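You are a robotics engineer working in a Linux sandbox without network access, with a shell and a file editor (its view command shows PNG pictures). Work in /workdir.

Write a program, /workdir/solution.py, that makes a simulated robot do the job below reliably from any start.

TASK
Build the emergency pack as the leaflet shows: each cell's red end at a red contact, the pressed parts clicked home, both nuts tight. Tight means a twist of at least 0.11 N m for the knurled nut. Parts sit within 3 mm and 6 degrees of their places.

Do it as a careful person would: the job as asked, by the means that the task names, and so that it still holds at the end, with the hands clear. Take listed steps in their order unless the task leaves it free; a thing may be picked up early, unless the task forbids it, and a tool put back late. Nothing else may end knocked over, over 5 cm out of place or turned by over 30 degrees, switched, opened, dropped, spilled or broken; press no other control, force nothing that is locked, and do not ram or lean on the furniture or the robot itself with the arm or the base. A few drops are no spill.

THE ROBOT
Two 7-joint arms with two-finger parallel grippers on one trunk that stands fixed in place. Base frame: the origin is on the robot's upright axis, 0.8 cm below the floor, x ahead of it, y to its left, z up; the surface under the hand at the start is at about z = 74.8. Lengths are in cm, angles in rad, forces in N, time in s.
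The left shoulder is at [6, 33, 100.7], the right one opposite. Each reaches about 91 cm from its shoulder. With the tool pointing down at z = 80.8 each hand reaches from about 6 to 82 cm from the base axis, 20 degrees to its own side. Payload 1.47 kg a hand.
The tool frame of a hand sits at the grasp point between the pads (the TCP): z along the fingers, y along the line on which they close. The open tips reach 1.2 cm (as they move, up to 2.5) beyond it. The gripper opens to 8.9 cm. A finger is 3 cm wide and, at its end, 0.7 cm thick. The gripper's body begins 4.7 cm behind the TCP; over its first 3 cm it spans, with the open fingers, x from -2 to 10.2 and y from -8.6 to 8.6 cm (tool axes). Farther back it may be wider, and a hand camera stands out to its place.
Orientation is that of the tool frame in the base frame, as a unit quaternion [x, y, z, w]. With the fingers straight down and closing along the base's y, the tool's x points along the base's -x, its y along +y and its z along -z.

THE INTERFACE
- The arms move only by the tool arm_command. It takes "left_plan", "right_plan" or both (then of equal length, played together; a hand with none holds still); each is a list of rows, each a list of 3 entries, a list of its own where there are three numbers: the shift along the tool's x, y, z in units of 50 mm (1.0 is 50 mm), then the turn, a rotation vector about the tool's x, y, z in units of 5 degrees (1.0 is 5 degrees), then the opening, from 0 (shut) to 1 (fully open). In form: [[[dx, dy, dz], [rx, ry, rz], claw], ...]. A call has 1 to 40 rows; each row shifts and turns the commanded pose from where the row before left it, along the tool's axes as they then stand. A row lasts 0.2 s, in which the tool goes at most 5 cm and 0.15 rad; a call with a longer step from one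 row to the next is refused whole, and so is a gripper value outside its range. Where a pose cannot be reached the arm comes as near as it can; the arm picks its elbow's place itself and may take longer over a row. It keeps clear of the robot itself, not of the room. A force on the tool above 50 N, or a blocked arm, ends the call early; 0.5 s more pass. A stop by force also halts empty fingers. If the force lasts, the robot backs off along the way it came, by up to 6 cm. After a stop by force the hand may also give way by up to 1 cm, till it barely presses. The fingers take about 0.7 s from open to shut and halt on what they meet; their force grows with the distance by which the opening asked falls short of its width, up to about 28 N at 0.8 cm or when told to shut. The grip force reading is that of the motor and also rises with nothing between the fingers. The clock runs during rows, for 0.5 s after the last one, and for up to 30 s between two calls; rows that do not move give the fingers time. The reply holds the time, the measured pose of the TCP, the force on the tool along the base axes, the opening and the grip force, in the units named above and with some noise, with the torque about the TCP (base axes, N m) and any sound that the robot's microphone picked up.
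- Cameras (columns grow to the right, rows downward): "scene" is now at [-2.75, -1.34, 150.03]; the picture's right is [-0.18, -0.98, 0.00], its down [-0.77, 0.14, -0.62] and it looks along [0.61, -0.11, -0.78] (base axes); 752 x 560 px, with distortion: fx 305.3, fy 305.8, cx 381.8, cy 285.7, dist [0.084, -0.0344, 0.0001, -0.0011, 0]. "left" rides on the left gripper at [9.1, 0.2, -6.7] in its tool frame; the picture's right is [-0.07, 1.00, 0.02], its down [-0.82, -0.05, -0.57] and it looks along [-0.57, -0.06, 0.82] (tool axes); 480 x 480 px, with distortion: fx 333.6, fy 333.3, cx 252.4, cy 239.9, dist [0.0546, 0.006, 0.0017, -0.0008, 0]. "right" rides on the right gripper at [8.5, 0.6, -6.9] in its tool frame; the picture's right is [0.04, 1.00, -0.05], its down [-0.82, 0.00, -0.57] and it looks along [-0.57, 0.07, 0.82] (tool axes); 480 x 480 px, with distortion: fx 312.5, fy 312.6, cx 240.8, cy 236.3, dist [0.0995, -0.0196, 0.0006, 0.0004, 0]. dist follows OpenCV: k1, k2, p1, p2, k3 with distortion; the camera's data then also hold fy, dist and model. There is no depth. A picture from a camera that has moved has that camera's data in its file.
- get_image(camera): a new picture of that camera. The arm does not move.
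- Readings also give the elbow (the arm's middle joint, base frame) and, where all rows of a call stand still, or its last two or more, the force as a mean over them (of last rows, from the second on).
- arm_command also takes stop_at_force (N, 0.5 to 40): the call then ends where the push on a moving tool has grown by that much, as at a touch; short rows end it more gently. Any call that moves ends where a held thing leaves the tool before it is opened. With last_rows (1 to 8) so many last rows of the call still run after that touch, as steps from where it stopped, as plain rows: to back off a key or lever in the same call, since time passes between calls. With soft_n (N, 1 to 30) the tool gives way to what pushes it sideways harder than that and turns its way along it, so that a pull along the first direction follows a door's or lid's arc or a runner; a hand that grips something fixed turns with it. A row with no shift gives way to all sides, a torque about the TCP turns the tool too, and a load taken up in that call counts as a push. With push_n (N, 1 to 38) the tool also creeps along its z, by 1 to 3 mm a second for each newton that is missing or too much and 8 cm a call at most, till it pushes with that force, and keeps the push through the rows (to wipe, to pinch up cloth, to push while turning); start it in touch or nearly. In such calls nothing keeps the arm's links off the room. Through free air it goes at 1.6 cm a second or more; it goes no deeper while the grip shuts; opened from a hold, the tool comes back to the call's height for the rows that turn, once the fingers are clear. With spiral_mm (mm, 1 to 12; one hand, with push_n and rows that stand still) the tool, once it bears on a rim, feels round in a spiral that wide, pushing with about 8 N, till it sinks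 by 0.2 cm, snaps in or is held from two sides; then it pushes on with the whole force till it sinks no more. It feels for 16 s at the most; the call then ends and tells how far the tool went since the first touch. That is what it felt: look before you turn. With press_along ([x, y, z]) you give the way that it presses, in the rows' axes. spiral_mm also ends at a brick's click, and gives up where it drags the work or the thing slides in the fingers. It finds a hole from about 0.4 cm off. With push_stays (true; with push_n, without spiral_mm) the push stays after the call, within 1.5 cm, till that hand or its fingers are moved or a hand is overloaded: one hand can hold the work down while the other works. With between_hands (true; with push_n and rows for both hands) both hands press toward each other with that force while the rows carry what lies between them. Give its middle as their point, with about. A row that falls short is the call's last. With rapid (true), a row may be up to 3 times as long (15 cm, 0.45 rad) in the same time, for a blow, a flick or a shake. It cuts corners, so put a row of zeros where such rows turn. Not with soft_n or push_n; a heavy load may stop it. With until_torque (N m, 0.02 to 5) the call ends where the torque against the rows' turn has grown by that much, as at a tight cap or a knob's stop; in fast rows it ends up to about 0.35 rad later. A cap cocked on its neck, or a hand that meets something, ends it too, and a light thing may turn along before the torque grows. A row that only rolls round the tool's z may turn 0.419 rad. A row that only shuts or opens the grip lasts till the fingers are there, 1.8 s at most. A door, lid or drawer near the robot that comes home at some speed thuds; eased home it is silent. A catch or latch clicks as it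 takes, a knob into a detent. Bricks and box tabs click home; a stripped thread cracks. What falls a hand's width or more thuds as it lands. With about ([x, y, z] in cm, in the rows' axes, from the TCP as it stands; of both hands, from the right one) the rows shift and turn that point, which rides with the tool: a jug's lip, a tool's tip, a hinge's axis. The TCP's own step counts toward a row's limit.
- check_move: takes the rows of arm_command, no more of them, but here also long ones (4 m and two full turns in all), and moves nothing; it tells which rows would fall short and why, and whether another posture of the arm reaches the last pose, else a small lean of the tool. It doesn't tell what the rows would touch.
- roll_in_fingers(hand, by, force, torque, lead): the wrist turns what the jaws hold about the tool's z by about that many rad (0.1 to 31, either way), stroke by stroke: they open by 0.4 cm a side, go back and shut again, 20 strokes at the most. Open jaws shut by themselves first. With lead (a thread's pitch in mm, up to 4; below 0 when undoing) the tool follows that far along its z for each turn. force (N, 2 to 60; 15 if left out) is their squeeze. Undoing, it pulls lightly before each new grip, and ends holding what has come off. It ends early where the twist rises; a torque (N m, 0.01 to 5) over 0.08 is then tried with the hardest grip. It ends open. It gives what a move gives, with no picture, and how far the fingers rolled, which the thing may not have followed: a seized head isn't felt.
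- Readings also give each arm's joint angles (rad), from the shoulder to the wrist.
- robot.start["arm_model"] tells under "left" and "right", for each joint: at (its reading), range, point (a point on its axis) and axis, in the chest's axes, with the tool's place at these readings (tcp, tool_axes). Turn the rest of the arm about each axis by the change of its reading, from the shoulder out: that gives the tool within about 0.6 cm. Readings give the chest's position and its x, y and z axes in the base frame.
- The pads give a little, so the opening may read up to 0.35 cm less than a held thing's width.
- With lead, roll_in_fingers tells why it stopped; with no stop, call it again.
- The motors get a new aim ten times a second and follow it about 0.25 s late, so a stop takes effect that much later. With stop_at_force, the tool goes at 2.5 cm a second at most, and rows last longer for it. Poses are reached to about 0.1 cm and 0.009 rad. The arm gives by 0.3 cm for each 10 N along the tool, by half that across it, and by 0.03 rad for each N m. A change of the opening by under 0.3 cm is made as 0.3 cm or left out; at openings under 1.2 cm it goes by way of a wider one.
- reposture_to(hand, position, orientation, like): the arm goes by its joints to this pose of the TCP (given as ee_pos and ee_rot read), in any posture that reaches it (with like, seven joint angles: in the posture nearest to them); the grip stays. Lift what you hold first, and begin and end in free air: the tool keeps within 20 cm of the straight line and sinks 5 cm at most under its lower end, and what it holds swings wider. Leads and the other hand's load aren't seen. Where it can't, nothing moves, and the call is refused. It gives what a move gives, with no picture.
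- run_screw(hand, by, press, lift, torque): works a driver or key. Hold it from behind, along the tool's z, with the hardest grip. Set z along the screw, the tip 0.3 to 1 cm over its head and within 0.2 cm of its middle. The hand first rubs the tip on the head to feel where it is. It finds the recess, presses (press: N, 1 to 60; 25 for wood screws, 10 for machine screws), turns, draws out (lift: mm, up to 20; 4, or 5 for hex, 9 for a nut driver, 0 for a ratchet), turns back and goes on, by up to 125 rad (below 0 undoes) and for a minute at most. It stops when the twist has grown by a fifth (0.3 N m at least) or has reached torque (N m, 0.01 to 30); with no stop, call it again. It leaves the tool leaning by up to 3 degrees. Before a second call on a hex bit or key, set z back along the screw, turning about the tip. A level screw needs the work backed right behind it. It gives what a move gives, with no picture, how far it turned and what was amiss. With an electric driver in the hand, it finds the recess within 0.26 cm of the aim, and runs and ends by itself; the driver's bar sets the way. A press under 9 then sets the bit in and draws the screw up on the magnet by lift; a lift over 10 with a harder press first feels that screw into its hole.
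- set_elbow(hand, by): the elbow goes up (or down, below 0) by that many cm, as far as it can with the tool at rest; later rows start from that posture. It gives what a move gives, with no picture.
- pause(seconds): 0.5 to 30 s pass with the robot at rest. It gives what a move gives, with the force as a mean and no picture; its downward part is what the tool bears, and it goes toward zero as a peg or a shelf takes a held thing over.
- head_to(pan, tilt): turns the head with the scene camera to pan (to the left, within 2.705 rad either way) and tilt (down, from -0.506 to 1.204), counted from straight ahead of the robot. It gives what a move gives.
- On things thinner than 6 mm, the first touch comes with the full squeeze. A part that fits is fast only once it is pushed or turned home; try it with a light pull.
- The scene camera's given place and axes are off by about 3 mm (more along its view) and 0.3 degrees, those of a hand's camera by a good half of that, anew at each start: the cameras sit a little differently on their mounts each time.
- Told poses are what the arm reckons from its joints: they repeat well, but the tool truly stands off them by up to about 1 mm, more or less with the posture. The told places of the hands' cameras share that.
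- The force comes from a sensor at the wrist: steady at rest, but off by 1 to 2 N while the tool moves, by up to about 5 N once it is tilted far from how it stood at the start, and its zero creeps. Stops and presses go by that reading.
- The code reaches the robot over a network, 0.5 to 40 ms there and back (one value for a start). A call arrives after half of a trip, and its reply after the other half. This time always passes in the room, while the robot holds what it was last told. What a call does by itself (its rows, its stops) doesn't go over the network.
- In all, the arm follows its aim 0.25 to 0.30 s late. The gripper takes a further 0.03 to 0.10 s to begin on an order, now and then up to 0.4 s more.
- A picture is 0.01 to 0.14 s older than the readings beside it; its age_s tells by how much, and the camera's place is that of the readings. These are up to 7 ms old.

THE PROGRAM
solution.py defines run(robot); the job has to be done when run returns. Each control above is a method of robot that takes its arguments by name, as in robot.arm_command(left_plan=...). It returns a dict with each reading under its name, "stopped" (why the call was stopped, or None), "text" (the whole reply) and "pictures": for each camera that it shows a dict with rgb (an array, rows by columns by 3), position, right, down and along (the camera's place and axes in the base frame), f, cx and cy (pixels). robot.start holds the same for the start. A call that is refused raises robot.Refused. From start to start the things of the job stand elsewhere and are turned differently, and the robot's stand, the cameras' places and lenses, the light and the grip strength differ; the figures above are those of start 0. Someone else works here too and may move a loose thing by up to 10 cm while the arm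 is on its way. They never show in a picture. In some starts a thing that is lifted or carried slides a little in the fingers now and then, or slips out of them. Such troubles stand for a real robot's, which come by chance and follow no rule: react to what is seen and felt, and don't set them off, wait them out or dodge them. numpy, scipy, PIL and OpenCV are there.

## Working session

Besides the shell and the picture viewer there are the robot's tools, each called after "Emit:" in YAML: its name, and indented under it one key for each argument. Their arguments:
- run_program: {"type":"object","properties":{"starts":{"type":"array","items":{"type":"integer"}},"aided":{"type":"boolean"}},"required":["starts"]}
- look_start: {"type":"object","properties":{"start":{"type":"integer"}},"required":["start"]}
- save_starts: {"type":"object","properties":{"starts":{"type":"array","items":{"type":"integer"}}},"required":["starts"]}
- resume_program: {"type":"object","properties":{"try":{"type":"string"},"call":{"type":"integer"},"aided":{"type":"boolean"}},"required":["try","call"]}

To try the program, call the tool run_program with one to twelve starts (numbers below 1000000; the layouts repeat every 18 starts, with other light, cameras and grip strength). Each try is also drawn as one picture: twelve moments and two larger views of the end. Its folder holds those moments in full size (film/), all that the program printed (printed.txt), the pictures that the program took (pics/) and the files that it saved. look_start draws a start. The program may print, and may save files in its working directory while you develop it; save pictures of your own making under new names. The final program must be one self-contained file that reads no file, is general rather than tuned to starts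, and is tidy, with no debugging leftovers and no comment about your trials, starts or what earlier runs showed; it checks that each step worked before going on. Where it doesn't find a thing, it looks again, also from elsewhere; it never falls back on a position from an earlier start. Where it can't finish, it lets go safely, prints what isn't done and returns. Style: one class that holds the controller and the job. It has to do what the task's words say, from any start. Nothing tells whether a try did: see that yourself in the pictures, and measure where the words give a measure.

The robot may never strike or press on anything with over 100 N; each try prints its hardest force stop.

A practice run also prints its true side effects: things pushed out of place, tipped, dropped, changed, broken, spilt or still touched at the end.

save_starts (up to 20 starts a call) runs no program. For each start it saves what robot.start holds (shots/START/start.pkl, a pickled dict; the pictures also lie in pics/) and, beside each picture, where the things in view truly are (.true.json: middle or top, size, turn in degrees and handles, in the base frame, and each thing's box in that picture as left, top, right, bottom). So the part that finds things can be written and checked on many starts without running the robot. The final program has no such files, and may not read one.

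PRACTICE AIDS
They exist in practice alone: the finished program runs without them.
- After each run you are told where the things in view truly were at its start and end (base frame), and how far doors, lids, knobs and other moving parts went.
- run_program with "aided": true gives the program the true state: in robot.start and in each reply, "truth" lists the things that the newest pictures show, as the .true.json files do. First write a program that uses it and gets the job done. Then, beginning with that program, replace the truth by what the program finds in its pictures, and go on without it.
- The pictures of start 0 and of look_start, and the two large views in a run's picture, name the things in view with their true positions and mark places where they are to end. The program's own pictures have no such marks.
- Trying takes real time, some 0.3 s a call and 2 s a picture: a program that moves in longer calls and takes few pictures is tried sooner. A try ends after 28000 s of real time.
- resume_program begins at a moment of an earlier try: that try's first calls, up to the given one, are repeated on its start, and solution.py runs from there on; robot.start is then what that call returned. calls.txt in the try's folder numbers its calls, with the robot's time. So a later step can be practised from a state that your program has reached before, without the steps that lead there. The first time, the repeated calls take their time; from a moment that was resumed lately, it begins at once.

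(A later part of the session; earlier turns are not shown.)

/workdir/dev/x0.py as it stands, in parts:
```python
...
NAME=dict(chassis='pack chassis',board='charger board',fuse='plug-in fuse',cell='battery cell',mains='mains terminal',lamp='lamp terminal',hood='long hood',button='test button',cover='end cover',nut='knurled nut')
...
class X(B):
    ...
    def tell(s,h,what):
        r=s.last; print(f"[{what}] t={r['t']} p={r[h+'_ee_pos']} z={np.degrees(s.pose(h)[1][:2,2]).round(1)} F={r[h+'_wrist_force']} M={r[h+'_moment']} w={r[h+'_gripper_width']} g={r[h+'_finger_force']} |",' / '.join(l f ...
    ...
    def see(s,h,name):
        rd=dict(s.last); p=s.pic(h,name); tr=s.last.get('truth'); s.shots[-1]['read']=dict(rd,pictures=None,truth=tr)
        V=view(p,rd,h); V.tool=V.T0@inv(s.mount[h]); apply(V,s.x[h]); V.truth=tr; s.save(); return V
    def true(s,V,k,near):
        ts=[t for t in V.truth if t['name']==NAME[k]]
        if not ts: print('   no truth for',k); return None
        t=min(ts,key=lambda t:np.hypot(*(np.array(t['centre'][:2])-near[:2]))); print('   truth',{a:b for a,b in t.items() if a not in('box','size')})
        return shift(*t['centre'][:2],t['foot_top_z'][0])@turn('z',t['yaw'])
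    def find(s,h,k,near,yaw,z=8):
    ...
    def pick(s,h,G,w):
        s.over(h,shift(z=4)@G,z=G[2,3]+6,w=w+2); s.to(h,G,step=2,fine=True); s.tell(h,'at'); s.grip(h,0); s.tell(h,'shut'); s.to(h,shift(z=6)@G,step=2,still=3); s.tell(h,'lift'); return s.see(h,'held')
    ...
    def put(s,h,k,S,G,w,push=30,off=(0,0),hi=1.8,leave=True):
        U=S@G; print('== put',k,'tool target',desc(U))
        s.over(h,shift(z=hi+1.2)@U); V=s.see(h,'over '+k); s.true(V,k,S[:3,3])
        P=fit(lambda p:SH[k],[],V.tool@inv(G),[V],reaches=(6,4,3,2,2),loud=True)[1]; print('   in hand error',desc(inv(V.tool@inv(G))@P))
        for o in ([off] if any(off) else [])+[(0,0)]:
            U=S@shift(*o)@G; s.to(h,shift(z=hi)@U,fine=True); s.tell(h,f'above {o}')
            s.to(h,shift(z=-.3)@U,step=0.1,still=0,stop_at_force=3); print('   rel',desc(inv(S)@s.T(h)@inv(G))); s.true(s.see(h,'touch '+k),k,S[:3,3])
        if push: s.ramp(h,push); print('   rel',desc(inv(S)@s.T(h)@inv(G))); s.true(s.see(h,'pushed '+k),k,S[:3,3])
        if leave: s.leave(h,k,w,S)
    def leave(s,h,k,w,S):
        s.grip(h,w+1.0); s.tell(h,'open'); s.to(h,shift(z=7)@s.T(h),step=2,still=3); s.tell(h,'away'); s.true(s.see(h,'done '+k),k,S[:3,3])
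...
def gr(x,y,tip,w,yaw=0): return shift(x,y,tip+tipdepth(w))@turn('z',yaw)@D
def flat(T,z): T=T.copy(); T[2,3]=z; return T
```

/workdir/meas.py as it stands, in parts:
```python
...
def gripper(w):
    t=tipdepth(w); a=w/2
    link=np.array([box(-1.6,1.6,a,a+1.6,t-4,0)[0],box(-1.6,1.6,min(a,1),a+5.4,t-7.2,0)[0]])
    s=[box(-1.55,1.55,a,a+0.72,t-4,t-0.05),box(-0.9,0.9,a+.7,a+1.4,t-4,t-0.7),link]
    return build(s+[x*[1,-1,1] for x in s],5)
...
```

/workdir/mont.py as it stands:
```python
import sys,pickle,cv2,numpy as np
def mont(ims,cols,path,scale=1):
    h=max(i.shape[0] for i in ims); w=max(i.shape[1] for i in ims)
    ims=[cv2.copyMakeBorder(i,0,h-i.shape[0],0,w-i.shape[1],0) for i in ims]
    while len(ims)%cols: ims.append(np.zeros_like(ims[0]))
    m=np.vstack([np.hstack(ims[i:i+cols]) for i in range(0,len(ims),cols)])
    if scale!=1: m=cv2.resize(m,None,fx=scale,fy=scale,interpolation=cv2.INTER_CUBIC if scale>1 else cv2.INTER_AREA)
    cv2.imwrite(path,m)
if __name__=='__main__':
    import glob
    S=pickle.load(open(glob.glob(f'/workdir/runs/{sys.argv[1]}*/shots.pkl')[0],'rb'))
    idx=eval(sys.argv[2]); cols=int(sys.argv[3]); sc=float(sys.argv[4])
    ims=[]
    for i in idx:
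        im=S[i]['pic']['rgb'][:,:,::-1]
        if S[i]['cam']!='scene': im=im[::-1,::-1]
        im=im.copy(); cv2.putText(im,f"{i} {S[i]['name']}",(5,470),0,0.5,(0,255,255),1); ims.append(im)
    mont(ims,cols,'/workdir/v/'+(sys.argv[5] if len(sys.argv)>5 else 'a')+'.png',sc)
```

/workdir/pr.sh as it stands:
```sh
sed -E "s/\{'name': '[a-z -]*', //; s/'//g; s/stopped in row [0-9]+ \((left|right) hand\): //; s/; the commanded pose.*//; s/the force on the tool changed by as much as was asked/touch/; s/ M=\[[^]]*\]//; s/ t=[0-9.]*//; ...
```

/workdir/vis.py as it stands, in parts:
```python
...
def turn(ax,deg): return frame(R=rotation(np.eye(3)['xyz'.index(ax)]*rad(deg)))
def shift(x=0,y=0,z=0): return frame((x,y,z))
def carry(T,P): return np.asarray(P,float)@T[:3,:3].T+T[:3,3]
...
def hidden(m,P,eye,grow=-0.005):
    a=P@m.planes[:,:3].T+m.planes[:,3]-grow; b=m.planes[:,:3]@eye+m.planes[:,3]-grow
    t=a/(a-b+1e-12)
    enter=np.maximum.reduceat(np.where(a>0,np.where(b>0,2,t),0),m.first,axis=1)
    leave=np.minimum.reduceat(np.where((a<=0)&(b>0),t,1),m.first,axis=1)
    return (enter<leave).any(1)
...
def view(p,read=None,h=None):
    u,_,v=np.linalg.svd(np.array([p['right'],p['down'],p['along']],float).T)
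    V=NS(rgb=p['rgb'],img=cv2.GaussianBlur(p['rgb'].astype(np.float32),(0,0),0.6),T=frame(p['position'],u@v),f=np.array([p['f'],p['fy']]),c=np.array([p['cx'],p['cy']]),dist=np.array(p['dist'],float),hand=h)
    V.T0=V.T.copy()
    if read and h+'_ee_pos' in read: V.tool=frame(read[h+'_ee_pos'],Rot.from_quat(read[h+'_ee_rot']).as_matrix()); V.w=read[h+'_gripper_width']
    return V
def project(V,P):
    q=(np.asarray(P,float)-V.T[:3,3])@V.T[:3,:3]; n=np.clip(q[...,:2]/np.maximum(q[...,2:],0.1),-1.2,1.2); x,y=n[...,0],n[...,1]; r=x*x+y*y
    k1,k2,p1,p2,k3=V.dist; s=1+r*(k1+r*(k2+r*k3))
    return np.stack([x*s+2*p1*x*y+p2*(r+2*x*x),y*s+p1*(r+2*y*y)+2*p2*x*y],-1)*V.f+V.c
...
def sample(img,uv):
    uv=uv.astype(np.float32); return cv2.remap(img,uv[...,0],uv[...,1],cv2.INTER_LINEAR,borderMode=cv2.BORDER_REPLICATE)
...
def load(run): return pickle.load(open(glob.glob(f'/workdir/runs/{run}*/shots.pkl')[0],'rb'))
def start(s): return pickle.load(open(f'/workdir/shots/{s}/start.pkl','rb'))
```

```bash
cd /workdir && bash pr.sh runs/011_start7 | head -40 | sed -E 's/ w=.*//'; bash pr.sh runs/011_start25 | sed -n 1,32p| sed -E 's/ w=[0-9.]* g=[0-9.]*//'; sed -i 's/step=0.1,still=0,stop_at_force=3); print/step=0.12,still=0,stop_at_force=3); print/' dev/x0.py; cat dev/x0.py dev/e8.py > solution.py
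```

```text
[stop] p=[50.12,-22.0,77.27] z=[ 0.2 -0. ] F=[0.2,0.3,0.3]
Q [0.122,0.295,0.12,2.307,-0.072,0.539,1.871]
[step [0,0,-0.5]] p=[50.14,-21.99,77.26] z=[ 0.5 -0. ] F=[-3.0,-0.9,10.3]
[step [-0.2,0,-0.5]] p=[50.13,-21.99,77.26] z=[ 0.5 -0. ] F=[-6.3,-2.0,20.4]
[step [-0.2,0,0]] p=[50.12,-21.99,77.26] z=[ 0.8 -0. ] F=[-2.5,-1.4,18.5]
[step [0,-0.2,0]] p=[50.11,-22.0,77.26] z=[0.9 0.1] F=[-0.5,0.4,17.2]
[step [0,0,-0.5]] p=[50.12,-22.0,77.26] z=[ 0.6 -0. ] F=[-5.6,0.6,27.7]
[step [0.4,0.2,1.5]] p=[50.07,-21.99,77.26] z=[0. 0.] F=[-0.2,0.2,0.4]
[stop] p=[54.06,-5.0,77.26] z=[ 0.  -0.2] F=[-0.1,0.3,0.3]
Q [0.534,0.553,-0.007,1.878,0.003,0.712,2.096]
[step [0,0,-0.5]] p=[54.09,-4.98,77.25] z=[ 0. -0.] F=[-4.2,-2.3,9.5]
[step [-0.2,0,-0.5]] p=[54.08,-4.98,77.25] z=[0.2 0. ] F=[-5.2,-3.8,16.9]
[step [-0.2,0,0]] p=[54.07,-4.99,77.25] z=[0.5 0. ] F=[-1.5,-2.7,15.0]
[step [0,-0.2,0]] p=[54.06,-4.99,77.25] z=[0.5 0.2] F=[-1.0,-0.1,14.1]
[step [0,0,-0.5]] p=[54.07,-4.99,77.25] z=[0.5 0.2] F=[-5.4,-2.7,23.3]
[step [0.4,0.2,1.5]] p=[54.03,-5.02,77.26] z=[-0.1 -0.1] F=[0.4,0.4,0.3]
[stop] p=[62.0,-25.05,77.26] z=[-0.1 -0.1] F=[0.0,0.1,0.3]
Q [0.155,0.579,-0.016,1.834,0.01,0.73,1.705]
[step [0,0,-0.5]] p=[62.03,-25.05,77.25] z=[ 0. -0.] F=[-4.6,-0.7,9.1]
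[step [-0.2,0,-0.5]] p=[62.02,-25.05,77.25] z=[0.3 0. ] F=[-4.0,-0.7,15.6]
[step [-0.2,0,0]] p=[62.01,-25.05,77.25] z=[0.5 0. ] F=[-1.7,-0.5,14.7]
[step [0,-0.2,0]] p=[62.0,-25.05,77.25] z=[0.7 0.1] F=[0.4,2.0,13.3]
[step [0,0,-0.5]] p=[62.0,-25.05,77.25] z=[0.6 0. ] F=[-4.4,1.3,22.3]
[step [0.4,0.2,1.5]] p=[61.93,-25.09,77.27] z=[-0.1 -0.1] F=[0.3,0.1,0.4]
[stop] p=[75.07,-23.99,77.26] z=[-0.1 -0.1] F=[-0.1,0.1,0.9]
Q [0.15,1.054,-0.04,0.99,0.038,1.101,1.684]
[step [0,0,-0.5]] p=[75.12,-23.98,77.26] z=[0.3 0. ] F=[-2.1,-0.4,6.7]
[step [-0.2,0,-0.5]] p=[75.1,-23.98,77.26] z=[0.6 0. ] F=[-1.6,-0.4,12.1]
[step [-0.2,0,0]] p=[75.08,-23.98,77.26] z=[1.1 0. ] F=[3.2,0.3,10.0]
[step [0,-0.2,0]] p=[75.08,-23.98,77.26] z=[1.1 0.1] F=[3.5,1.2,9.7]
[step [0,0,-0.5]] p=[75.08,-23.99,77.26] z=[1.1 0.1] F=[-1.3,1.5,16.9]
[step [0.4,0.2,1.5]] p=[75.04,-23.99,77.26] z=[0.2 0. ] F=[0.1,0.1,0.7]
[stop] p=[53.97,14.07,77.26] z=[-0.3  0. ] F=[0.0,0.2,0.7]
Q [0.787,0.934,-0.019,1.208,0.023,1.004,2.334]
[step [0,0,-0.5]] p=[53.99,14.1,77.26] z=[0.1 0.1] F=[-1.1,-0.6,6.9]
[step [-0.2,0,-0.5]] p=[53.98,14.1,77.26] z=[0.2 0.1] F=[-2.4,-2.7,13.1]
[step [-0.2,0,0]] p=[53.98,14.1,77.26] z=[0.4 0.1] F=[0.4,-2.5,12.1]
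[step [0,-0.2,0]] p=[53.96,14.08,77.26] z=[0.7 0.4] F=[3.2,1.3,10.3]
[step [0,0,-0.5]] p=[53.96,14.09,77.26] z=[0.6 0.3] F=[0.0,-1.7,17.2]
[step [0.4,0.2,1.5]] p=[53.94,14.04,77.26] z=[-0.1  0.1] F=[0.2,0.3,0.2]
   truth centre: [60.6,-2.0,76.2],yaw: -88.0,tilt: 0,foot_top_z: [74.2,78.2]}
   fit chassis [60.58 -2.01 74.24] yaw -87.43
   truth centre: [70.4,9.0,75.4],yaw: 93.0,tilt: 0,foot_top_z: [73.6,77.3]}
   fit hood [70.34  9.   73.62] yaw 92.70
[shut] p=[70.28,8.94,76.76] z=[-0.   0.2] F=[-0.1,-0.3,0.1] | 
== put hood tool target [60.58 -2.01 77.73] yaw 92.57
   truth centre: [60.6,-2.1,80.2],yaw: 92.0,tilt: 0,foot_top_z: [78.4,82.1]}
   in hand error [ 0.06 -0.   -0.06] yaw -0.01
[stop] p=[60.9,-2.05,78.56] z=[0.2 0.1] F=[-0.4,-0.3,0.1] | touch
   rel [0.05 0.33 0.83] yaw 0.18
   truth centre: [60.9,-2.0,77.3],yaw: 93.0,tilt: 0,foot_top_z: [75.4,79.1]}
[stop] p=[60.66,-2.04,77.99] z=[-0.1  0.1] F=[-0.4,0.0,0.6] | touch
   rel [0.03 0.08 0.26] yaw 0.18
   truth centre: [60.7,-2.0,76.7],yaw: 93.0,tilt: 0,foot_top_z: [74.8,78.5]}
[ramp] p=[60.66,-2.05,77.98] z=[-0.1  0.1] F=[-0.5,0.1,2.5] | 
[ramp] p=[60.67,-2.05,77.98] z=[-0.1  0.1] F=[-1.8,1.1,5.6] | 
[ramp] p=[60.66,-2.04,77.98] z=[-0.   0.2] F=[0.0,-0.3,5.9] | 
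[ramp] p=[60.67,-2.06,77.97] z=[-0.   0.2] F=[-2.3,1.9,9.3] | 
[ramp] p=[60.67,-2.06,77.97] z=[-0.   0.2] F=[-2.4,1.1,10.3] | 
[ramp] p=[60.68,-2.05,77.97] z=[0. 0.] F=[-3.0,1.5,13.0] | 
[ramp] p=[60.68,-2.05,77.96] z=[0. 0.] F=[-4.4,2.0,14.9] | 
[ramp] p=[60.68,-2.06,77.95] z=[ 0.  -0.2] F=[-5.4,2.6,16.3] | 
[ramp] p=[60.63,-2.05,77.86] z=[ 0.  -0.2] F=[-10.0,6.1,19.7] | heard: snap
   rel [0.05 0.05 0.13] yaw 0.02
   truth centre: [60.7,-2.0,76.5],yaw: 93.0,tilt: 0,foot_top_z: [74.7,78.4]}
   truth centre: [60.6,-2.0,76.5],yaw: 93.0,tilt: 0,foot_top_z: [74.7,78.4]}
   truth centre: [56.3,33.6,74.8],yaw: -51.0,tilt: 0,foot_top_z: [73.6,76.0]}
   fit cover [56.31 33.63 73.57] yaw -50.97
[shut] p=[56.28,33.68,76.73] z=[-0.   0.3] F=[-0.2,0.0,0.2] | 
== put cover tool target [59.95 11.88 77.73] yaw 92.57
   truth centre: [60.0,11.9,80.9],yaw: 92.0,tilt: 0,foot_top_z: [79.7,82.1]}
   in hand error [ 0.   -0.   -0.07] yaw -0.13
```

Emit:
run_program:
  starts: [25]
  aided: true

```text
start 25: the program crashed; ended at 240 s after 194 calls; force stops 0; side effects: none; picture: runs/012_start25/film.png
truly, at the start (base frame, cm): end cover middle [56.3, 33.6, 74.8], turned -51.0 degrees; end cover middle [62.8, -36.3, 74.8], turned -118.0 degrees; charger board middle [73.2, -29.6, 74.4], turned 33.0 degrees; plug-in fuse middle [42.2, -31.0, 74.1], turned -62.0 degrees; battery cell middle [53.2, 20.6, 74.5], turned 46.0 degrees; battery cell middle [68.5, 32.9, 75.0], turned 92.0 degrees; mains terminal middle [73.6, -17.8, 74.3], turned -1.0 degrees; lamp terminal middle [43.1, 16.9, 74.3], turned 117.0 degrees; long hood middle [70.4, 9.0, 75.4], turned 93.0 degrees; test button middle [43.9, -15.5, 74.2], turned 167.0 degrees; knurled nut middle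 [69.5, 24.2, 74.7], turned -125.0 degrees; knurled nut middle [71.4, -9.6, 74.7], turned 55.0 degrees; pack chassis middle [60.6, -2.0, 76.2], turned -88.0 degrees
truly, at the end (base frame, cm): end cover middle [60.0, 11.9, 75.9], turned 92.0 degrees; end cover middle [61.1, -15.8, 75.9], turned -88.0 degrees; charger board middle [73.2, -29.6, 74.4], turned 33.0 degrees; plug-in fuse middle [42.2, -31.0, 74.1], turned -62.0 degrees; battery cell middle [53.2, 20.6, 74.5], turned 46.0 degrees; battery cell middle [68.5, 32.9, 75.0], turned 92.0 degrees; mains terminal middle [73.6, -17.8, 74.3], turned -1.0 degrees; lamp terminal middle [43.1, 16.9, 74.3], turned 117.0 degrees; long hood middle [60.6, -2.0, 76.5], turned 92.0 degrees; test button middle [60.6, -2.0, 78.3], turned 167.0 degrees; knurled nut middle [69.5, 24.2, 74.7], turned -125.0 degrees; knurled nut middle [71.4, -9.6, 74.7], turned 55.0 degrees; pack chassis middle [60.6, -2.0, 76.2], turned -88.0 degrees; leaflet middle [90.3, -6.6, 86.9], turned -78.0 degrees; dusting brush middle [49.0, 77.0, 78.1], turned -140.0 degrees
78] z=[0.1 0.1] F=[2.5, 0.2, 2.2] M=[-0.08, -0.08, 0.04] w=4.61 g=27.5 | 
[ramp] t=231.6 p=[61.2, -15.78, 77.78] z=[0.2 0. ] F=[1.3, -0.2, 4.6] M=[-0.13, -0.04, 0.02] w=4.61 g=27.3 | 
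[ramp] t=232.7 p=[61.2, -15.77, 77.77] z=[ 0.1 -0.1] F=[-0.5, -0.7, 7.9] M=[-0.19, 0.0, 0.01] w=4.61 g=27.6 | 
[ramp] t=233.8 p=[61.23, -15.77, 77.78] z=[0.2 0. ] F=[-0.9, -0.5, 9.4] M=[-0.23, 0.05, 0.02] w=4.61 g=28.1 | 
[ramp] t=235.0 p=[61.22, -15.77, 77.79] z=[ 0.1 -0.1] F=[-0.6, -2.1, 12.6] M=[0.06, 0.14, 0.07] w=4.61 g=28.1 | 
   rel [-0.07  0.14  0.06] yaw -0.14
   truth {'name': 'end cover', 'centre': [61.2, -15.8, 75.9], 'yaw': -88.0, 'tilt': 0, 'foot_top_z': [74.7, 77.1]}
[open] t=236.8 p=[61.17, -15.78, 77.79] z=[ 0.1 -0.1] F=[0.3, 0.3, -0.3] M=[-0.03, 0.05, 0.01] w=5.6 g=0.1 | 
[away] t=238.7 p=[61.06, -15.8, 84.02] z=[-0.1  0.1] F=[0.1, 0.3, -0.2] M=[-0.04, 0.02, 0.0] w=5.6 g=0.0 | 
   truth {'name': 'end cover', 'centre': [61.1, -15.8, 75.9], 'yaw': -88.0, 'tilt': 0, 'foot_top_z': [74.7, 77.1]}
refused right [74.4 -9.5 90. ] yaw -88.00 [ 3.31280214e-01  1.25395183e+00  0.00000000e+00  2.64826583e-01
 -1.85246941e-04  1.61375468e+00  1.86701414e+00] 1.463123975958084 it found no way there; nothing moved
Traceback (most recent call last):
  File "solution.py", line 109, in run
    P=flat(b.find(R,'nut',(71.4,-9.6),92),Z); P=shift(*P[:3,3])@turn('z',-88); G=gr(0,0,.9,2.25,180)
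           ~~~~~~^^^^^^^^^^^^^^^^^^^^^^^^
  File "solution.py", line 55, in find
    s.over(h,T,w=8.9) if not Vs else s.to(h,T,still=3)
    ~~~~~~^^^^^^^^^^^
  File "solution.py", line 42, in over
    s.up(h,z); U=T.copy(); U[2,3]=max(z,T[2,3]); s.go(h,U); s.to(h,T,w,still=3)
                                                 ~~~~^^^^^
  File "solution.py", line 31, in go
    try: s.last=s.r.reposture_to(hand=h,position=T[:3,3].tolist(),orientation=Rot.from_matrix(T[:3,:3]).as_quat().tolist(),like=q.tolist())
                ~~~~~~~~~~~~~~~~^^^^^^^^^^^^^^^^^^^^^^^^^^^^^^^^^^^^^^^^^^^^^^^^^^^^^^^^^^^^^^^^^^^^^^^^^^^^^^^^^^^^^^^^^^^^^^^^^^^^^^^^^^^
Refused: it found no way there; nothing moved
```

```bash
cd /workdir && bash pr.sh runs/012_start25 | sed -n 32,110p| sed -E 's/ w=[0-9.]* g=[0-9.]*//; s/ z=\[[^]]*\]//' | awk '/^\[ramp/{n++; if(n%3!=0 && $0 !~ /heard/) next} {print}'; tail -3 runs/012_start25/calls.txt | cut -c1-200
cat > dev/e9.py <<'E'
def run(robot):
    b=X(robot,25) if 'left_ee_pos' in robot.start else None
    if b is None:
        robot.start.update(robot.pause(seconds=.5)); b=X(robot,25)
    R,L='right','left'; Z=73.6; b.C0=flat(b.C0,Z+.6)
    CR=flat(b.find(R,'cover',(61.1,-15.8),92,z=10),Z+1.1)@shift(-13.9,0,-.5)
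    P=flat(b.find(R,'nut',(71.4,-9.6),182,z=7),Z); P=shift(*P[:3,3])@turn('z',-88); G=gr(0,0,.9,2.25,180)
    b.pick(R,P@G,2.25); b.put(R,'nut',CR@shift(14.9,0,2.9),G,2.25,hi=2,off=(.25,0),push=0,leave=False)
    for i in range(4):
        b.last=robot.roll_in_fingers(hand=R,by=25,force=30,torque=.16,lead=1.0); b.tell(R,'roll'); print({k:v for k,v in b.last.items() if not k.startswith(('left','right_','text','truth','chest'))}); st=b.last['stopped']; b.true(b.see(R,'roll'),'nut',np.array([61,-17]))
        if st: break
    b.leave(R,'nut',3,CR)
E
cat dev/x0.py dev/e9.py > solution.py
```

```text
== put cover tool target [59.95 11.87 77.73] yaw 92.57
   truth centre: [59.9,11.9,80.9],yaw: 92.0,tilt: 0,foot_top_z: [79.6,82.1]}
   in hand error [ 0.01 -0.   -0.1 ] yaw 0.21
[stop] p=[60.0,11.81,77.87] F=[-0.6,-0.2,0.7] | touch
   rel [-0.06 -0.04  0.14] yaw -0.14
   truth centre: [60.0,11.9,75.9],yaw: 92.0,tilt: 0,foot_top_z: [74.7,77.1]}
[ramp] p=[60.02,11.76,77.86] F=[0.1,-0.8,5.4] | 
[ramp] p=[60.12,11.71,77.86] F=[-0.6,-0.4,13.2] | 
[ramp] p=[60.11,11.65,77.81] F=[-5.8,0.6,19.7] | 
[ramp] p=[60.12,11.68,77.78] F=[-9.9,2.6,28.2] | 
[ramp] p=[60.12,11.66,77.59] F=[-12.8,3.5,32.6] | 
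[ramp] p=[60.12,11.59,77.17] F=[-12.9,3.0,33.2] | 
   rel [-0.31 -0.19 -0.77] yaw -0.14
   truth centre: [60.1,11.8,75.9],yaw: 92.0,tilt: 0,foot_top_z: [74.7,77.1]}
   truth centre: [60.1,11.8,75.9],yaw: 92.0,tilt: 0,foot_top_z: [74.7,77.1]}
   truth centre: [60.6,-2.0,76.5],yaw: 92.0,tilt: 0,foot_top_z: [74.7,78.4]}
   fit hood [60.66 -2.03 74.97] yaw 91.99
   truth centre: [43.9,-15.5,74.2],yaw: 167.0,tilt: 0,foot_top_z: [73.6,74.8]}
   fit button [ 44.03 -15.45  73.71] yaw 140.23
[shut] p=[44.14,-15.5,76.4] F=[0.1,0.3,0.1] | 
== put button tool target [60.66 -2.03 80.3 ] yaw -88.00
   truth centre: [60.5,-2.1,80.5],yaw: 167.0,tilt: 1,foot_top_z: [79.9,81.1]}
   in hand error [0.17 0.   0.  ] yaw 17.00
[stop] p=[60.69,-1.82,81.29] F=[0.0,0.2,0.4] | touch
   rel [ 0.21 -0.04  0.99] yaw -0.06
   truth centre: [60.6,-1.8,79.0],yaw: 167.0,tilt: 1,foot_top_z: [78.4,79.6]}
[stop] p=[60.72,-2.11,80.73] F=[0.1,-0.1,0.4] | touch
   rel [-0.08 -0.05  0.43] yaw -0.06
   truth centre: [60.6,-2.1,78.4],yaw: 167.0,tilt: 1,foot_top_z: [77.8,79.0]}
[ramp] p=[60.74,-2.09,80.72] F=[0.4,0.1,2.1] | 
[ramp] p=[60.74,-2.04,80.68] F=[-2.0,-1.7,9.4] | 
[ramp] p=[60.77,-2.03,80.66] F=[-5.5,-3.9,15.8] | 
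[ramp] p=[60.76,-2.05,80.57] F=[-6.8,-3.5,17.6] | heard: snap
   rel [-0.01 -0.1   0.27] yaw -0.06
   truth centre: [60.7,-2.0,78.3],yaw: 167.0,tilt: 0,foot_top_z: [77.7,78.9]}
   truth centre: [60.6,-2.0,78.3],yaw: 167.0,tilt: 0,foot_top_z: [77.7,78.9]}
   truth centre: [60.6,-2.0,76.2],yaw: -88.0,tilt: 0,foot_top_z: [74.2,78.2]}
   fit chassis [60.59 -1.96 74.15] yaw -87.91
   truth centre: [62.8,-36.3,74.8],yaw: -118.0,tilt: 0,foot_top_z: [73.6,76.0]}
   fit cover [ 62.87 -36.32  73.75] yaw -118.12
[shut] p=[62.92,-36.3,76.69] F=[0.0,0.1,-0.1] | 
== put cover tool target [ 61.09 -15.85  77.73] yaw -87.91
   truth centre: [60.9,-15.7,80.9],yaw: -88.0,tilt: 0,foot_top_z: [79.7,82.1]}
   in hand error [-0.02 -0.01  0.05] yaw 0.22
[stop] p=[61.39,-15.79,77.82] F=[0.1,0.3,0.2] | touch
   rel [-0.06  0.29  0.09] yaw -0.14
   truth centre: [61.3,-15.9,75.9],yaw: -88.0,tilt: 0,foot_top_z: [74.7,77.1]}
[stop] p=[61.08,-15.77,79.09] F=[0.3,0.3,-0.3] | touch
   rel [-0.09 -0.02  1.36] yaw -0.14
   truth centre: [61.0,-15.8,77.2],yaw: -88.0,tilt: 0,foot_top_z: [76.0,78.4]}
[ramp] p=[61.13,-15.79,78.8] F=[1.7,0.2,-0.3] | 
[ramp] p=[61.16,-15.8,78.39] F=[1.8,0.1,0.3] | 
[ramp] p=[61.19,-15.81,77.98] F=[3.9,0.1,0.6] | 
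[ramp] p=[61.2,-15.78,77.78] F=[1.3,-0.2,4.6] | 
191 238.7 s arm_command
192 238.8 s get_image
193 239.8 s arm_command
```

Emit:
resume_program:
  try: "012_start25"
  call: 193
  aided: true

```text
start 25: the program ran to its end; ended at 432 s after 41 calls; force stops 0; side effects: none; picture: runs/013_start25/film.png
truly, at the start (base frame, cm): end cover middle [56.3, 33.6, 74.8], turned -51.0 degrees; end cover middle [62.8, -36.3, 74.8], turned -118.0 degrees; charger board middle [73.2, -29.6, 74.4], turned 33.0 degrees; plug-in fuse middle [42.2, -31.0, 74.1], turned -62.0 degrees; battery cell middle [53.2, 20.6, 74.5], turned 46.0 degrees; battery cell middle [68.5, 32.9, 75.0], turned 92.0 degrees; mains terminal middle [73.6, -17.8, 74.3], turned -1.0 degrees; lamp terminal middle [43.1, 16.9, 74.3], turned 117.0 degrees; long hood middle [70.4, 9.0, 75.4], turned 93.0 degrees; test button middle [43.9, -15.5, 74.2], turned 167.0 degrees; knurled nut middle [69.5, 24.2, 74.7], turned -125.0 degrees; knurled nut middle [71.4, -9.6, 74.7], turned 55.0 degrees; pack chassis middle [60.6, -2.0, 76.2], turned -88.0 degrees
truly, at the end (base frame, cm): end cover middle [59.9, 11.9, 75.9], turned 92.0 degrees; end cover middle [61.2, -15.9, 75.9], turned -87.0 degrees; charger board middle [73.2, -29.6, 74.4], turned 33.0 degrees; plug-in fuse middle [42.2, -31.0, 74.1], turned -62.0 degrees; battery cell middle [53.2, 20.6, 74.5], turned 46.0 degrees; battery cell middle [68.5, 32.9, 75.0], turned 92.0 degrees; mains terminal middle [73.6, -17.8, 74.3], turned -1.0 degrees; lamp terminal middle [43.1, 16.9, 74.3], turned 117.0 degrees; long hood middle [60.6, -2.0, 76.5], turned 93.0 degrees; test button middle [60.6, -2.0, 78.3],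 turned 168.0 degrees; knurled nut middle [69.5, 24.2, 74.7], turned -125.0 degrees; knurled nut middle [61.3, -16.9, 78.2], turned 38.0 degrees; pack chassis middle [60.6, -2.0, 76.2], turned -87.0 degrees; leaflet middle [90.3, -6.6, 86.9], turned -78.0 degrees; dusting brush middle [49.0, 77.0, 78.1], turned -140.0 degrees
z=[ 0. -0.] F=[-0.4, -0.2, 0.3] M=[0.04, -0.06, 0.0] w=2.2 g=27.6 | stopped in row 11 (right hand): the force on the tool changed by as much as was asked; the commanded pose now lies on the row's line, as far along as the tool got
   rel [ 0.23 -0.01  1.06] yaw -0.17
   truth {'name': 'knurled nut', 'centre': [61.1, -17.1, 79.3], 'yaw': 55.0, 'tilt': 0, 'foot_top_z': [78.2, 80.4]}
[above (0, 0)] t=272.7 p=[61.17, -16.8, 82.5] z=[ 0. -0.] F=[0.2, -0.1, -0.3] M=[0.02, 0.03, 0.0] w=2.2 g=28.0 | 
[stop] t=276.2 p=[61.26, -16.82, 80.94] z=[-0.   0.2] F=[1.3, -0.2, -0.2] M=[0.06, 0.04, -0.01] w=2.2 g=28.2 | stopped in row 15 (right hand): the force on the tool changed by as much as was asked; the commanded pose now lies on the row's line, as far along as the tool got
   rel [0.04 0.05 0.44] yaw -0.17
   truth {'name': 'knurled nut', 'centre': [61.2, -16.8, 78.7], 'yaw': 55.0, 'tilt': 0, 'foot_top_z': [77.6, 79.8]}
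[roll] t=336.0 p=[61.3, -16.88, 80.67] z=[0.2 1.1] F=[0.4, -0.2, -0.3] M=[0.03, 0.06, 0.0] w=3.28 g=0.1 | fingers rolled: 17.104 / strokes: 6
{'stopped': None, 't': 336.0, 'head pan, tilt': [0.023, 0.925], 'fingers rolled': 17.104, 'strokes': 6, 'pictures': {}}
   truth {'name': 'knurled nut', 'centre': [61.2, -16.9, 78.4], 'yaw': 155.0, 'tilt': 0, 'foot_top_z': [77.3, 79.5]}
[roll] t=395.7 p=[61.3, -16.81, 80.53] z=[0.4 1. ] F=[0.5, -0.2, -0.8] M=[0.03, 0.08, 0.01] w=3.28 g=0.2 | fingers rolled: 15.708 / strokes: 6
{'stopped': None, 't': 395.7, 'head pan, tilt': [0.023, 0.925], 'fingers rolled': 15.708, 'strokes': 6, 'pictures': {}}
   truth {'name': 'knurled nut', 'centre': [61.3, -16.8, 78.2], 'yaw': -24.0, 'tilt': 0, 'foot_top_z': [77.1, 79.3]}
[roll] t=428.8 p=[61.29, -16.77, 80.52] z=[0.3 1.5] F=[0.3, -0.1, -0.5] M=[0.02, 0.04, 0.0] w=3.36 g=0.1 | fingers rolled: 4.974 / strokes: 4 / stopped: the twist at the wrist rose to the torque asked for
{'stopped': 'the twist at the wrist rose to the torque asked for', 't': 428.8, 'head pan, tilt': [0.023, 0.925], 'fingers rolled': 4.974, 'strokes': 4, 'pictures': {}}
   truth {'name': 'knurled nut', 'centre': [61.3, -16.9, 78.2], 'yaw': 38.0, 'tilt': 0, 'foot_top_z': [77.1, 79.3]}
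[open] t=429.8 p=[61.29, -16.77, 80.52] z=[0.3 1.5] F=[0.2, 0.0, -0.5] M=[0.0, 0.03, 0.0] w=3.96 g=0.2 | 
[away] t=431.7 p=[61.25, -16.78, 87.48] z=[0.3 1.5] F=[0.5, -0.1, -0.6] M=[0.02, 0.08, 0.0] w=3.96 g=0.2 | 
   truth {'name': 'knurled nut', 'centre': [61.3, -16.9, 78.2], 'yaw': 38.0, 'tilt': 0, 'foot_top_z': [77.1, 79.3]}
```

```bash
cd /workdir
cat > c1.py <<'E'
import sys; sys.path.insert(0,'dev')
from x0 import *
np.set_printoptions(suppress=True,linewidth=170,precision=2)
INV={v:k for k,v in NAME.items()}
PT=dict(chassis=[('plate',[(x,y,.5) for x in (-7,0,6) for y in (-1.5,1.5)]),('jig',[(x,y,0) for x in (-6,0,6) for y in (-3.2,3.2)]),('orangeH',[(-13.2,y,.8) for y in (-.4,.4)]),('greenH',[(12.4,0,.8),(13.2,0,.8)])],
 board=[('board',[(2.4,y,.16) for y in (-.4,.4,1.3)]),('trafo',[(-.75,y,1.6) for y in (-.55,.95)])],cell=[('cell',[(x,0,.9) for x in (-2,-1,0,1)]),('cellred',[(2.5,0,.9)])],
 fuse=[('fuse',[(x,y,z) for x in (-.3,.3) for y in (-.5,.5) for z in (.3,.8)])],mains=[('mains',[(x,y,z) for x in (-.35,.35) for y in (-.4,.4) for z in (.4,1.2)])],lamp=[('lamp',[(x,y,z) for x in (-.35,.35) for y in (-.5,.5) for z in (.4,1.2)])],
 hood=[('hood',[(x,y,3) for x in (-1.2,1.2) for y in (-1.5,1.5)])],button=[('button',[(x,y,z) for x in (-.3,.3) for y in (-.3,.3) for z in (.3,1)])],cover=[('cover',[(x,y,z) for x in (-1.6,1.6) for y in (-1.6,1.6) for z in (.4,2.2)])],nut=[('nut',[(x,y,z) for x in (-.5,.5) for y in (-.5,.5) for z in (1.3,2.1)])])
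data=[]
for s in range(12):
    S=pickle.load(open(f'runs/007_start{s}/shots.pkl','rb'))
    for i,x in enumerate(S):
        if x['cam']=='scene': continue
        V=view(x['pic'],x['read'],x['cam']); tab=np.median(V.img[20:260].reshape(-1,3),0)
        for t in x['read']['truth']:
            k=INV.get(t['name'])
            if not k: continue
            T=shift(*t['centre'][:2],t['foot_top_z'][0])@turn('z',t['yaw'])
            for nm,P in PT[k]:
                W=carry(T,P); uv=project(V,W)
                ok=((uv>4)&(uv<475)).all(1)&~hidden(gripper(8.9),carry(inv(V.tool),W),carry(inv(V.tool),V.T[:3,3]),.4)
                ring=project(V,carry(T,[(5*np.cos(a),5*np.sin(a),0) for a in range(20)])); loc=np.median(sample(V.img,ring[None])[0],0)
                for c in sample(V.img,uv[None])[0][ok]: data.append((s,x['cam'],i,nm,c,tab,loc))
pickle.dump(data,open('v/col.pkl','wb'))
for s in range(12):
  for h in ('left','right'):
    print(s,h[0],end=' ')
    for nm in ('hood','plate','jig'):
        c=[d[4] for d in data if d[0]==s and d[1]==h and d[3]==nm]; print(nm,np.median(c,0).astype(int) if c else '-',end=' ')
    print('table',*[np.median([d[6] for d in data if d[0]==s and d[2]==i],0).astype(int) for i in sorted({d[2] for d in data if d[0]==s and d[1]==h})[:3]])
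E
python3 c1.py
```

```text
0 l hood [218 221 215] plate [120 125 117] jig [179 184 171] table [118 157 133] [107 143 119] [104 137 116]
0 r hood - plate [171 170 170] jig [229 223 219] table [132 168 146] [137 170 153] [136 174 152]
1 l hood [224 248 234] plate [150 170 162] jig [252 254 254] table [131 181 152] [127 175 146] [118 163 134]
1 r hood - plate - jig - table [107 135 125] [103 128 120] [113 139 130]
2 l hood [254 254 254] plate [178 182 185] jig [240 243 246] table [107 139 114] [103 134 108] [104 133 109]
2 r hood - plate - jig - table [ 79 109  79] [ 93 124  92] [101 134  99]
3 l hood [195 201 202] plate [130 135 139] jig [213 216 221] table [197 204 208] [109 132 117] [117 142 119]
3 r hood - plate - jig - table [ 99 116  94] [101 116  93] [ 98 113  90]
4 l hood [226 232 235] plate [158 164 167] jig [195 198 195] table [107 147 128] [ 94 130 114] [111 151 132]
4 r hood - plate [166 163 168] jig [204 197 202] table [115 149 137] [108 138 128] [114 148 137]
5 l hood [208 224 230] plate [140 154 159] jig [181 193 195] table [108 147 118] [111 150 121] [113 152 124]
5 r hood - plate [145 155 157] jig [183 194 192] table [103 133 112] [101 130 110] [100 129 108]
6 l hood [192 216 220] plate [156 177 184] jig [240 252 253] table [ 96 130 111] [107 143 123] [ 94 129 110]
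6 r hood - plate - jig - table [65 85 74] [74 95 83] [ 81 106  93]
7 l hood [253 253 253] plate [170 155 160] jig [254 246 247] table [138 152 140] [121 138 123] [133 147 134]
7 r hood - plate [148 146 157] jig [234 229 243] table [117 142 134] [ 91 111 104] [114 137 129]
8 l hood [236 225 236] plate [172 167 175] jig [251 253 254] table [123 144 128] [123 145 129] [126 149 132]
8 r hood - plate [183 176 176] jig [254 254 251] table [128 145 126] [118 135 117] [139 157 136]
9 l hood [254 254 254] plate [248 252 241] jig [254 254 254] table [194 253 192] [140 193 140] [164 224 162]
9 r hood - plate - jig - table [ 97 129 103] [ 99 132 105] [100 133 107]
10 l hood [242 239 220] plate [138 136 126] jig [226 225 205] table [111 131 106] [106 124 101] [107 126 102]
10 r hood - plate - jig - table [ 80 101  90] [ 95 117 102] [ 98 122 106]
11 l hood [254 242 245] plate [179 159 162] jig [243 226 236] table [145 155 138] [126 136 121] [126 136 121]
11 r hood - plate - jig - table [104 132 105] [103 132 105]
```

```bash
cd /workdir && cat > c2.py <<'E'
import pickle,numpy as np,cv2
from mont import mont
data=pickle.load(open('v/col.pkl','rb'))
COL=dict(plate=(128,128,128),jig=(200,200,200),orangeH=(0,80,160),greenH=(0,110,0),board=(255,200,0),trafo=(0,160,160),cell=(200,0,150),cellred=(150,100,255),fuse=(0,0,255),mains=(0,140,255),lamp=(0,255,0),hood=(255,255,255),button=(0,255,255),cover=(255,60,0),nut=(255,0,255))
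ims=[]
for mode in (0,1):
    im=np.zeros((800,800,3),np.uint8)
    for r in (.1,.2,.4,.6): cv2.circle(im,(400,400),int(r*480),(50,50,50))
    def pt(c,col):
        x=(c[0]-(c[1]+c[2])/2)/c.max(); y=.866*(c[1]-c[2])/c.max(); cv2.circle(im,(int(400+480*x),int(400-480*y)),1,col,-1)
    ref={}
    for s,h,i,nm,c,tab,loc in data: ref.setdefault((s,h),[]).append(tab)
    ref={k:np.median(v,0) for k,v in ref.items()}
    for s,h,i,nm,c,tab,loc in data:
        g=1 if mode==0 else np.array([110,140,120])/ref[s,h]
        pt(c*g+1,COL[nm])
    for s,h,i,nm,c,tab,loc in data:
        g=1 if mode==0 else np.array([110,140,120])/ref[s,h]
        if nm in('lamp','fuse','button'): pt(loc*g,(150,190,90))
    ims.append(im)
mont(ims,2,'v/a.png')
E
python3 c2.py; python3 - <<'E'
import pickle,cv2
import sys; sys.path.insert(0,'/workdir')
from mont import mont
ims=[]
for s in (2,9,6,11):
    S=pickle.load(open(f'/workdir/runs/007_start{s}/shots.pkl','rb'))
    if s==2: print([x['name'] for x in S])
    ims+=[x['pic']['rgb'][:,:,::-1].copy() for x in S if x['name'] and x['name'][-2:] in('62','66')]
mont(ims,6,'/workdir/v/b.png',.67)
E
```

```text
['s-30_48', 's-30_62', 's-30_66', 's38_48', 's38_62', 's38_66', 's3_48', 's3_62', 's3_66']
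```

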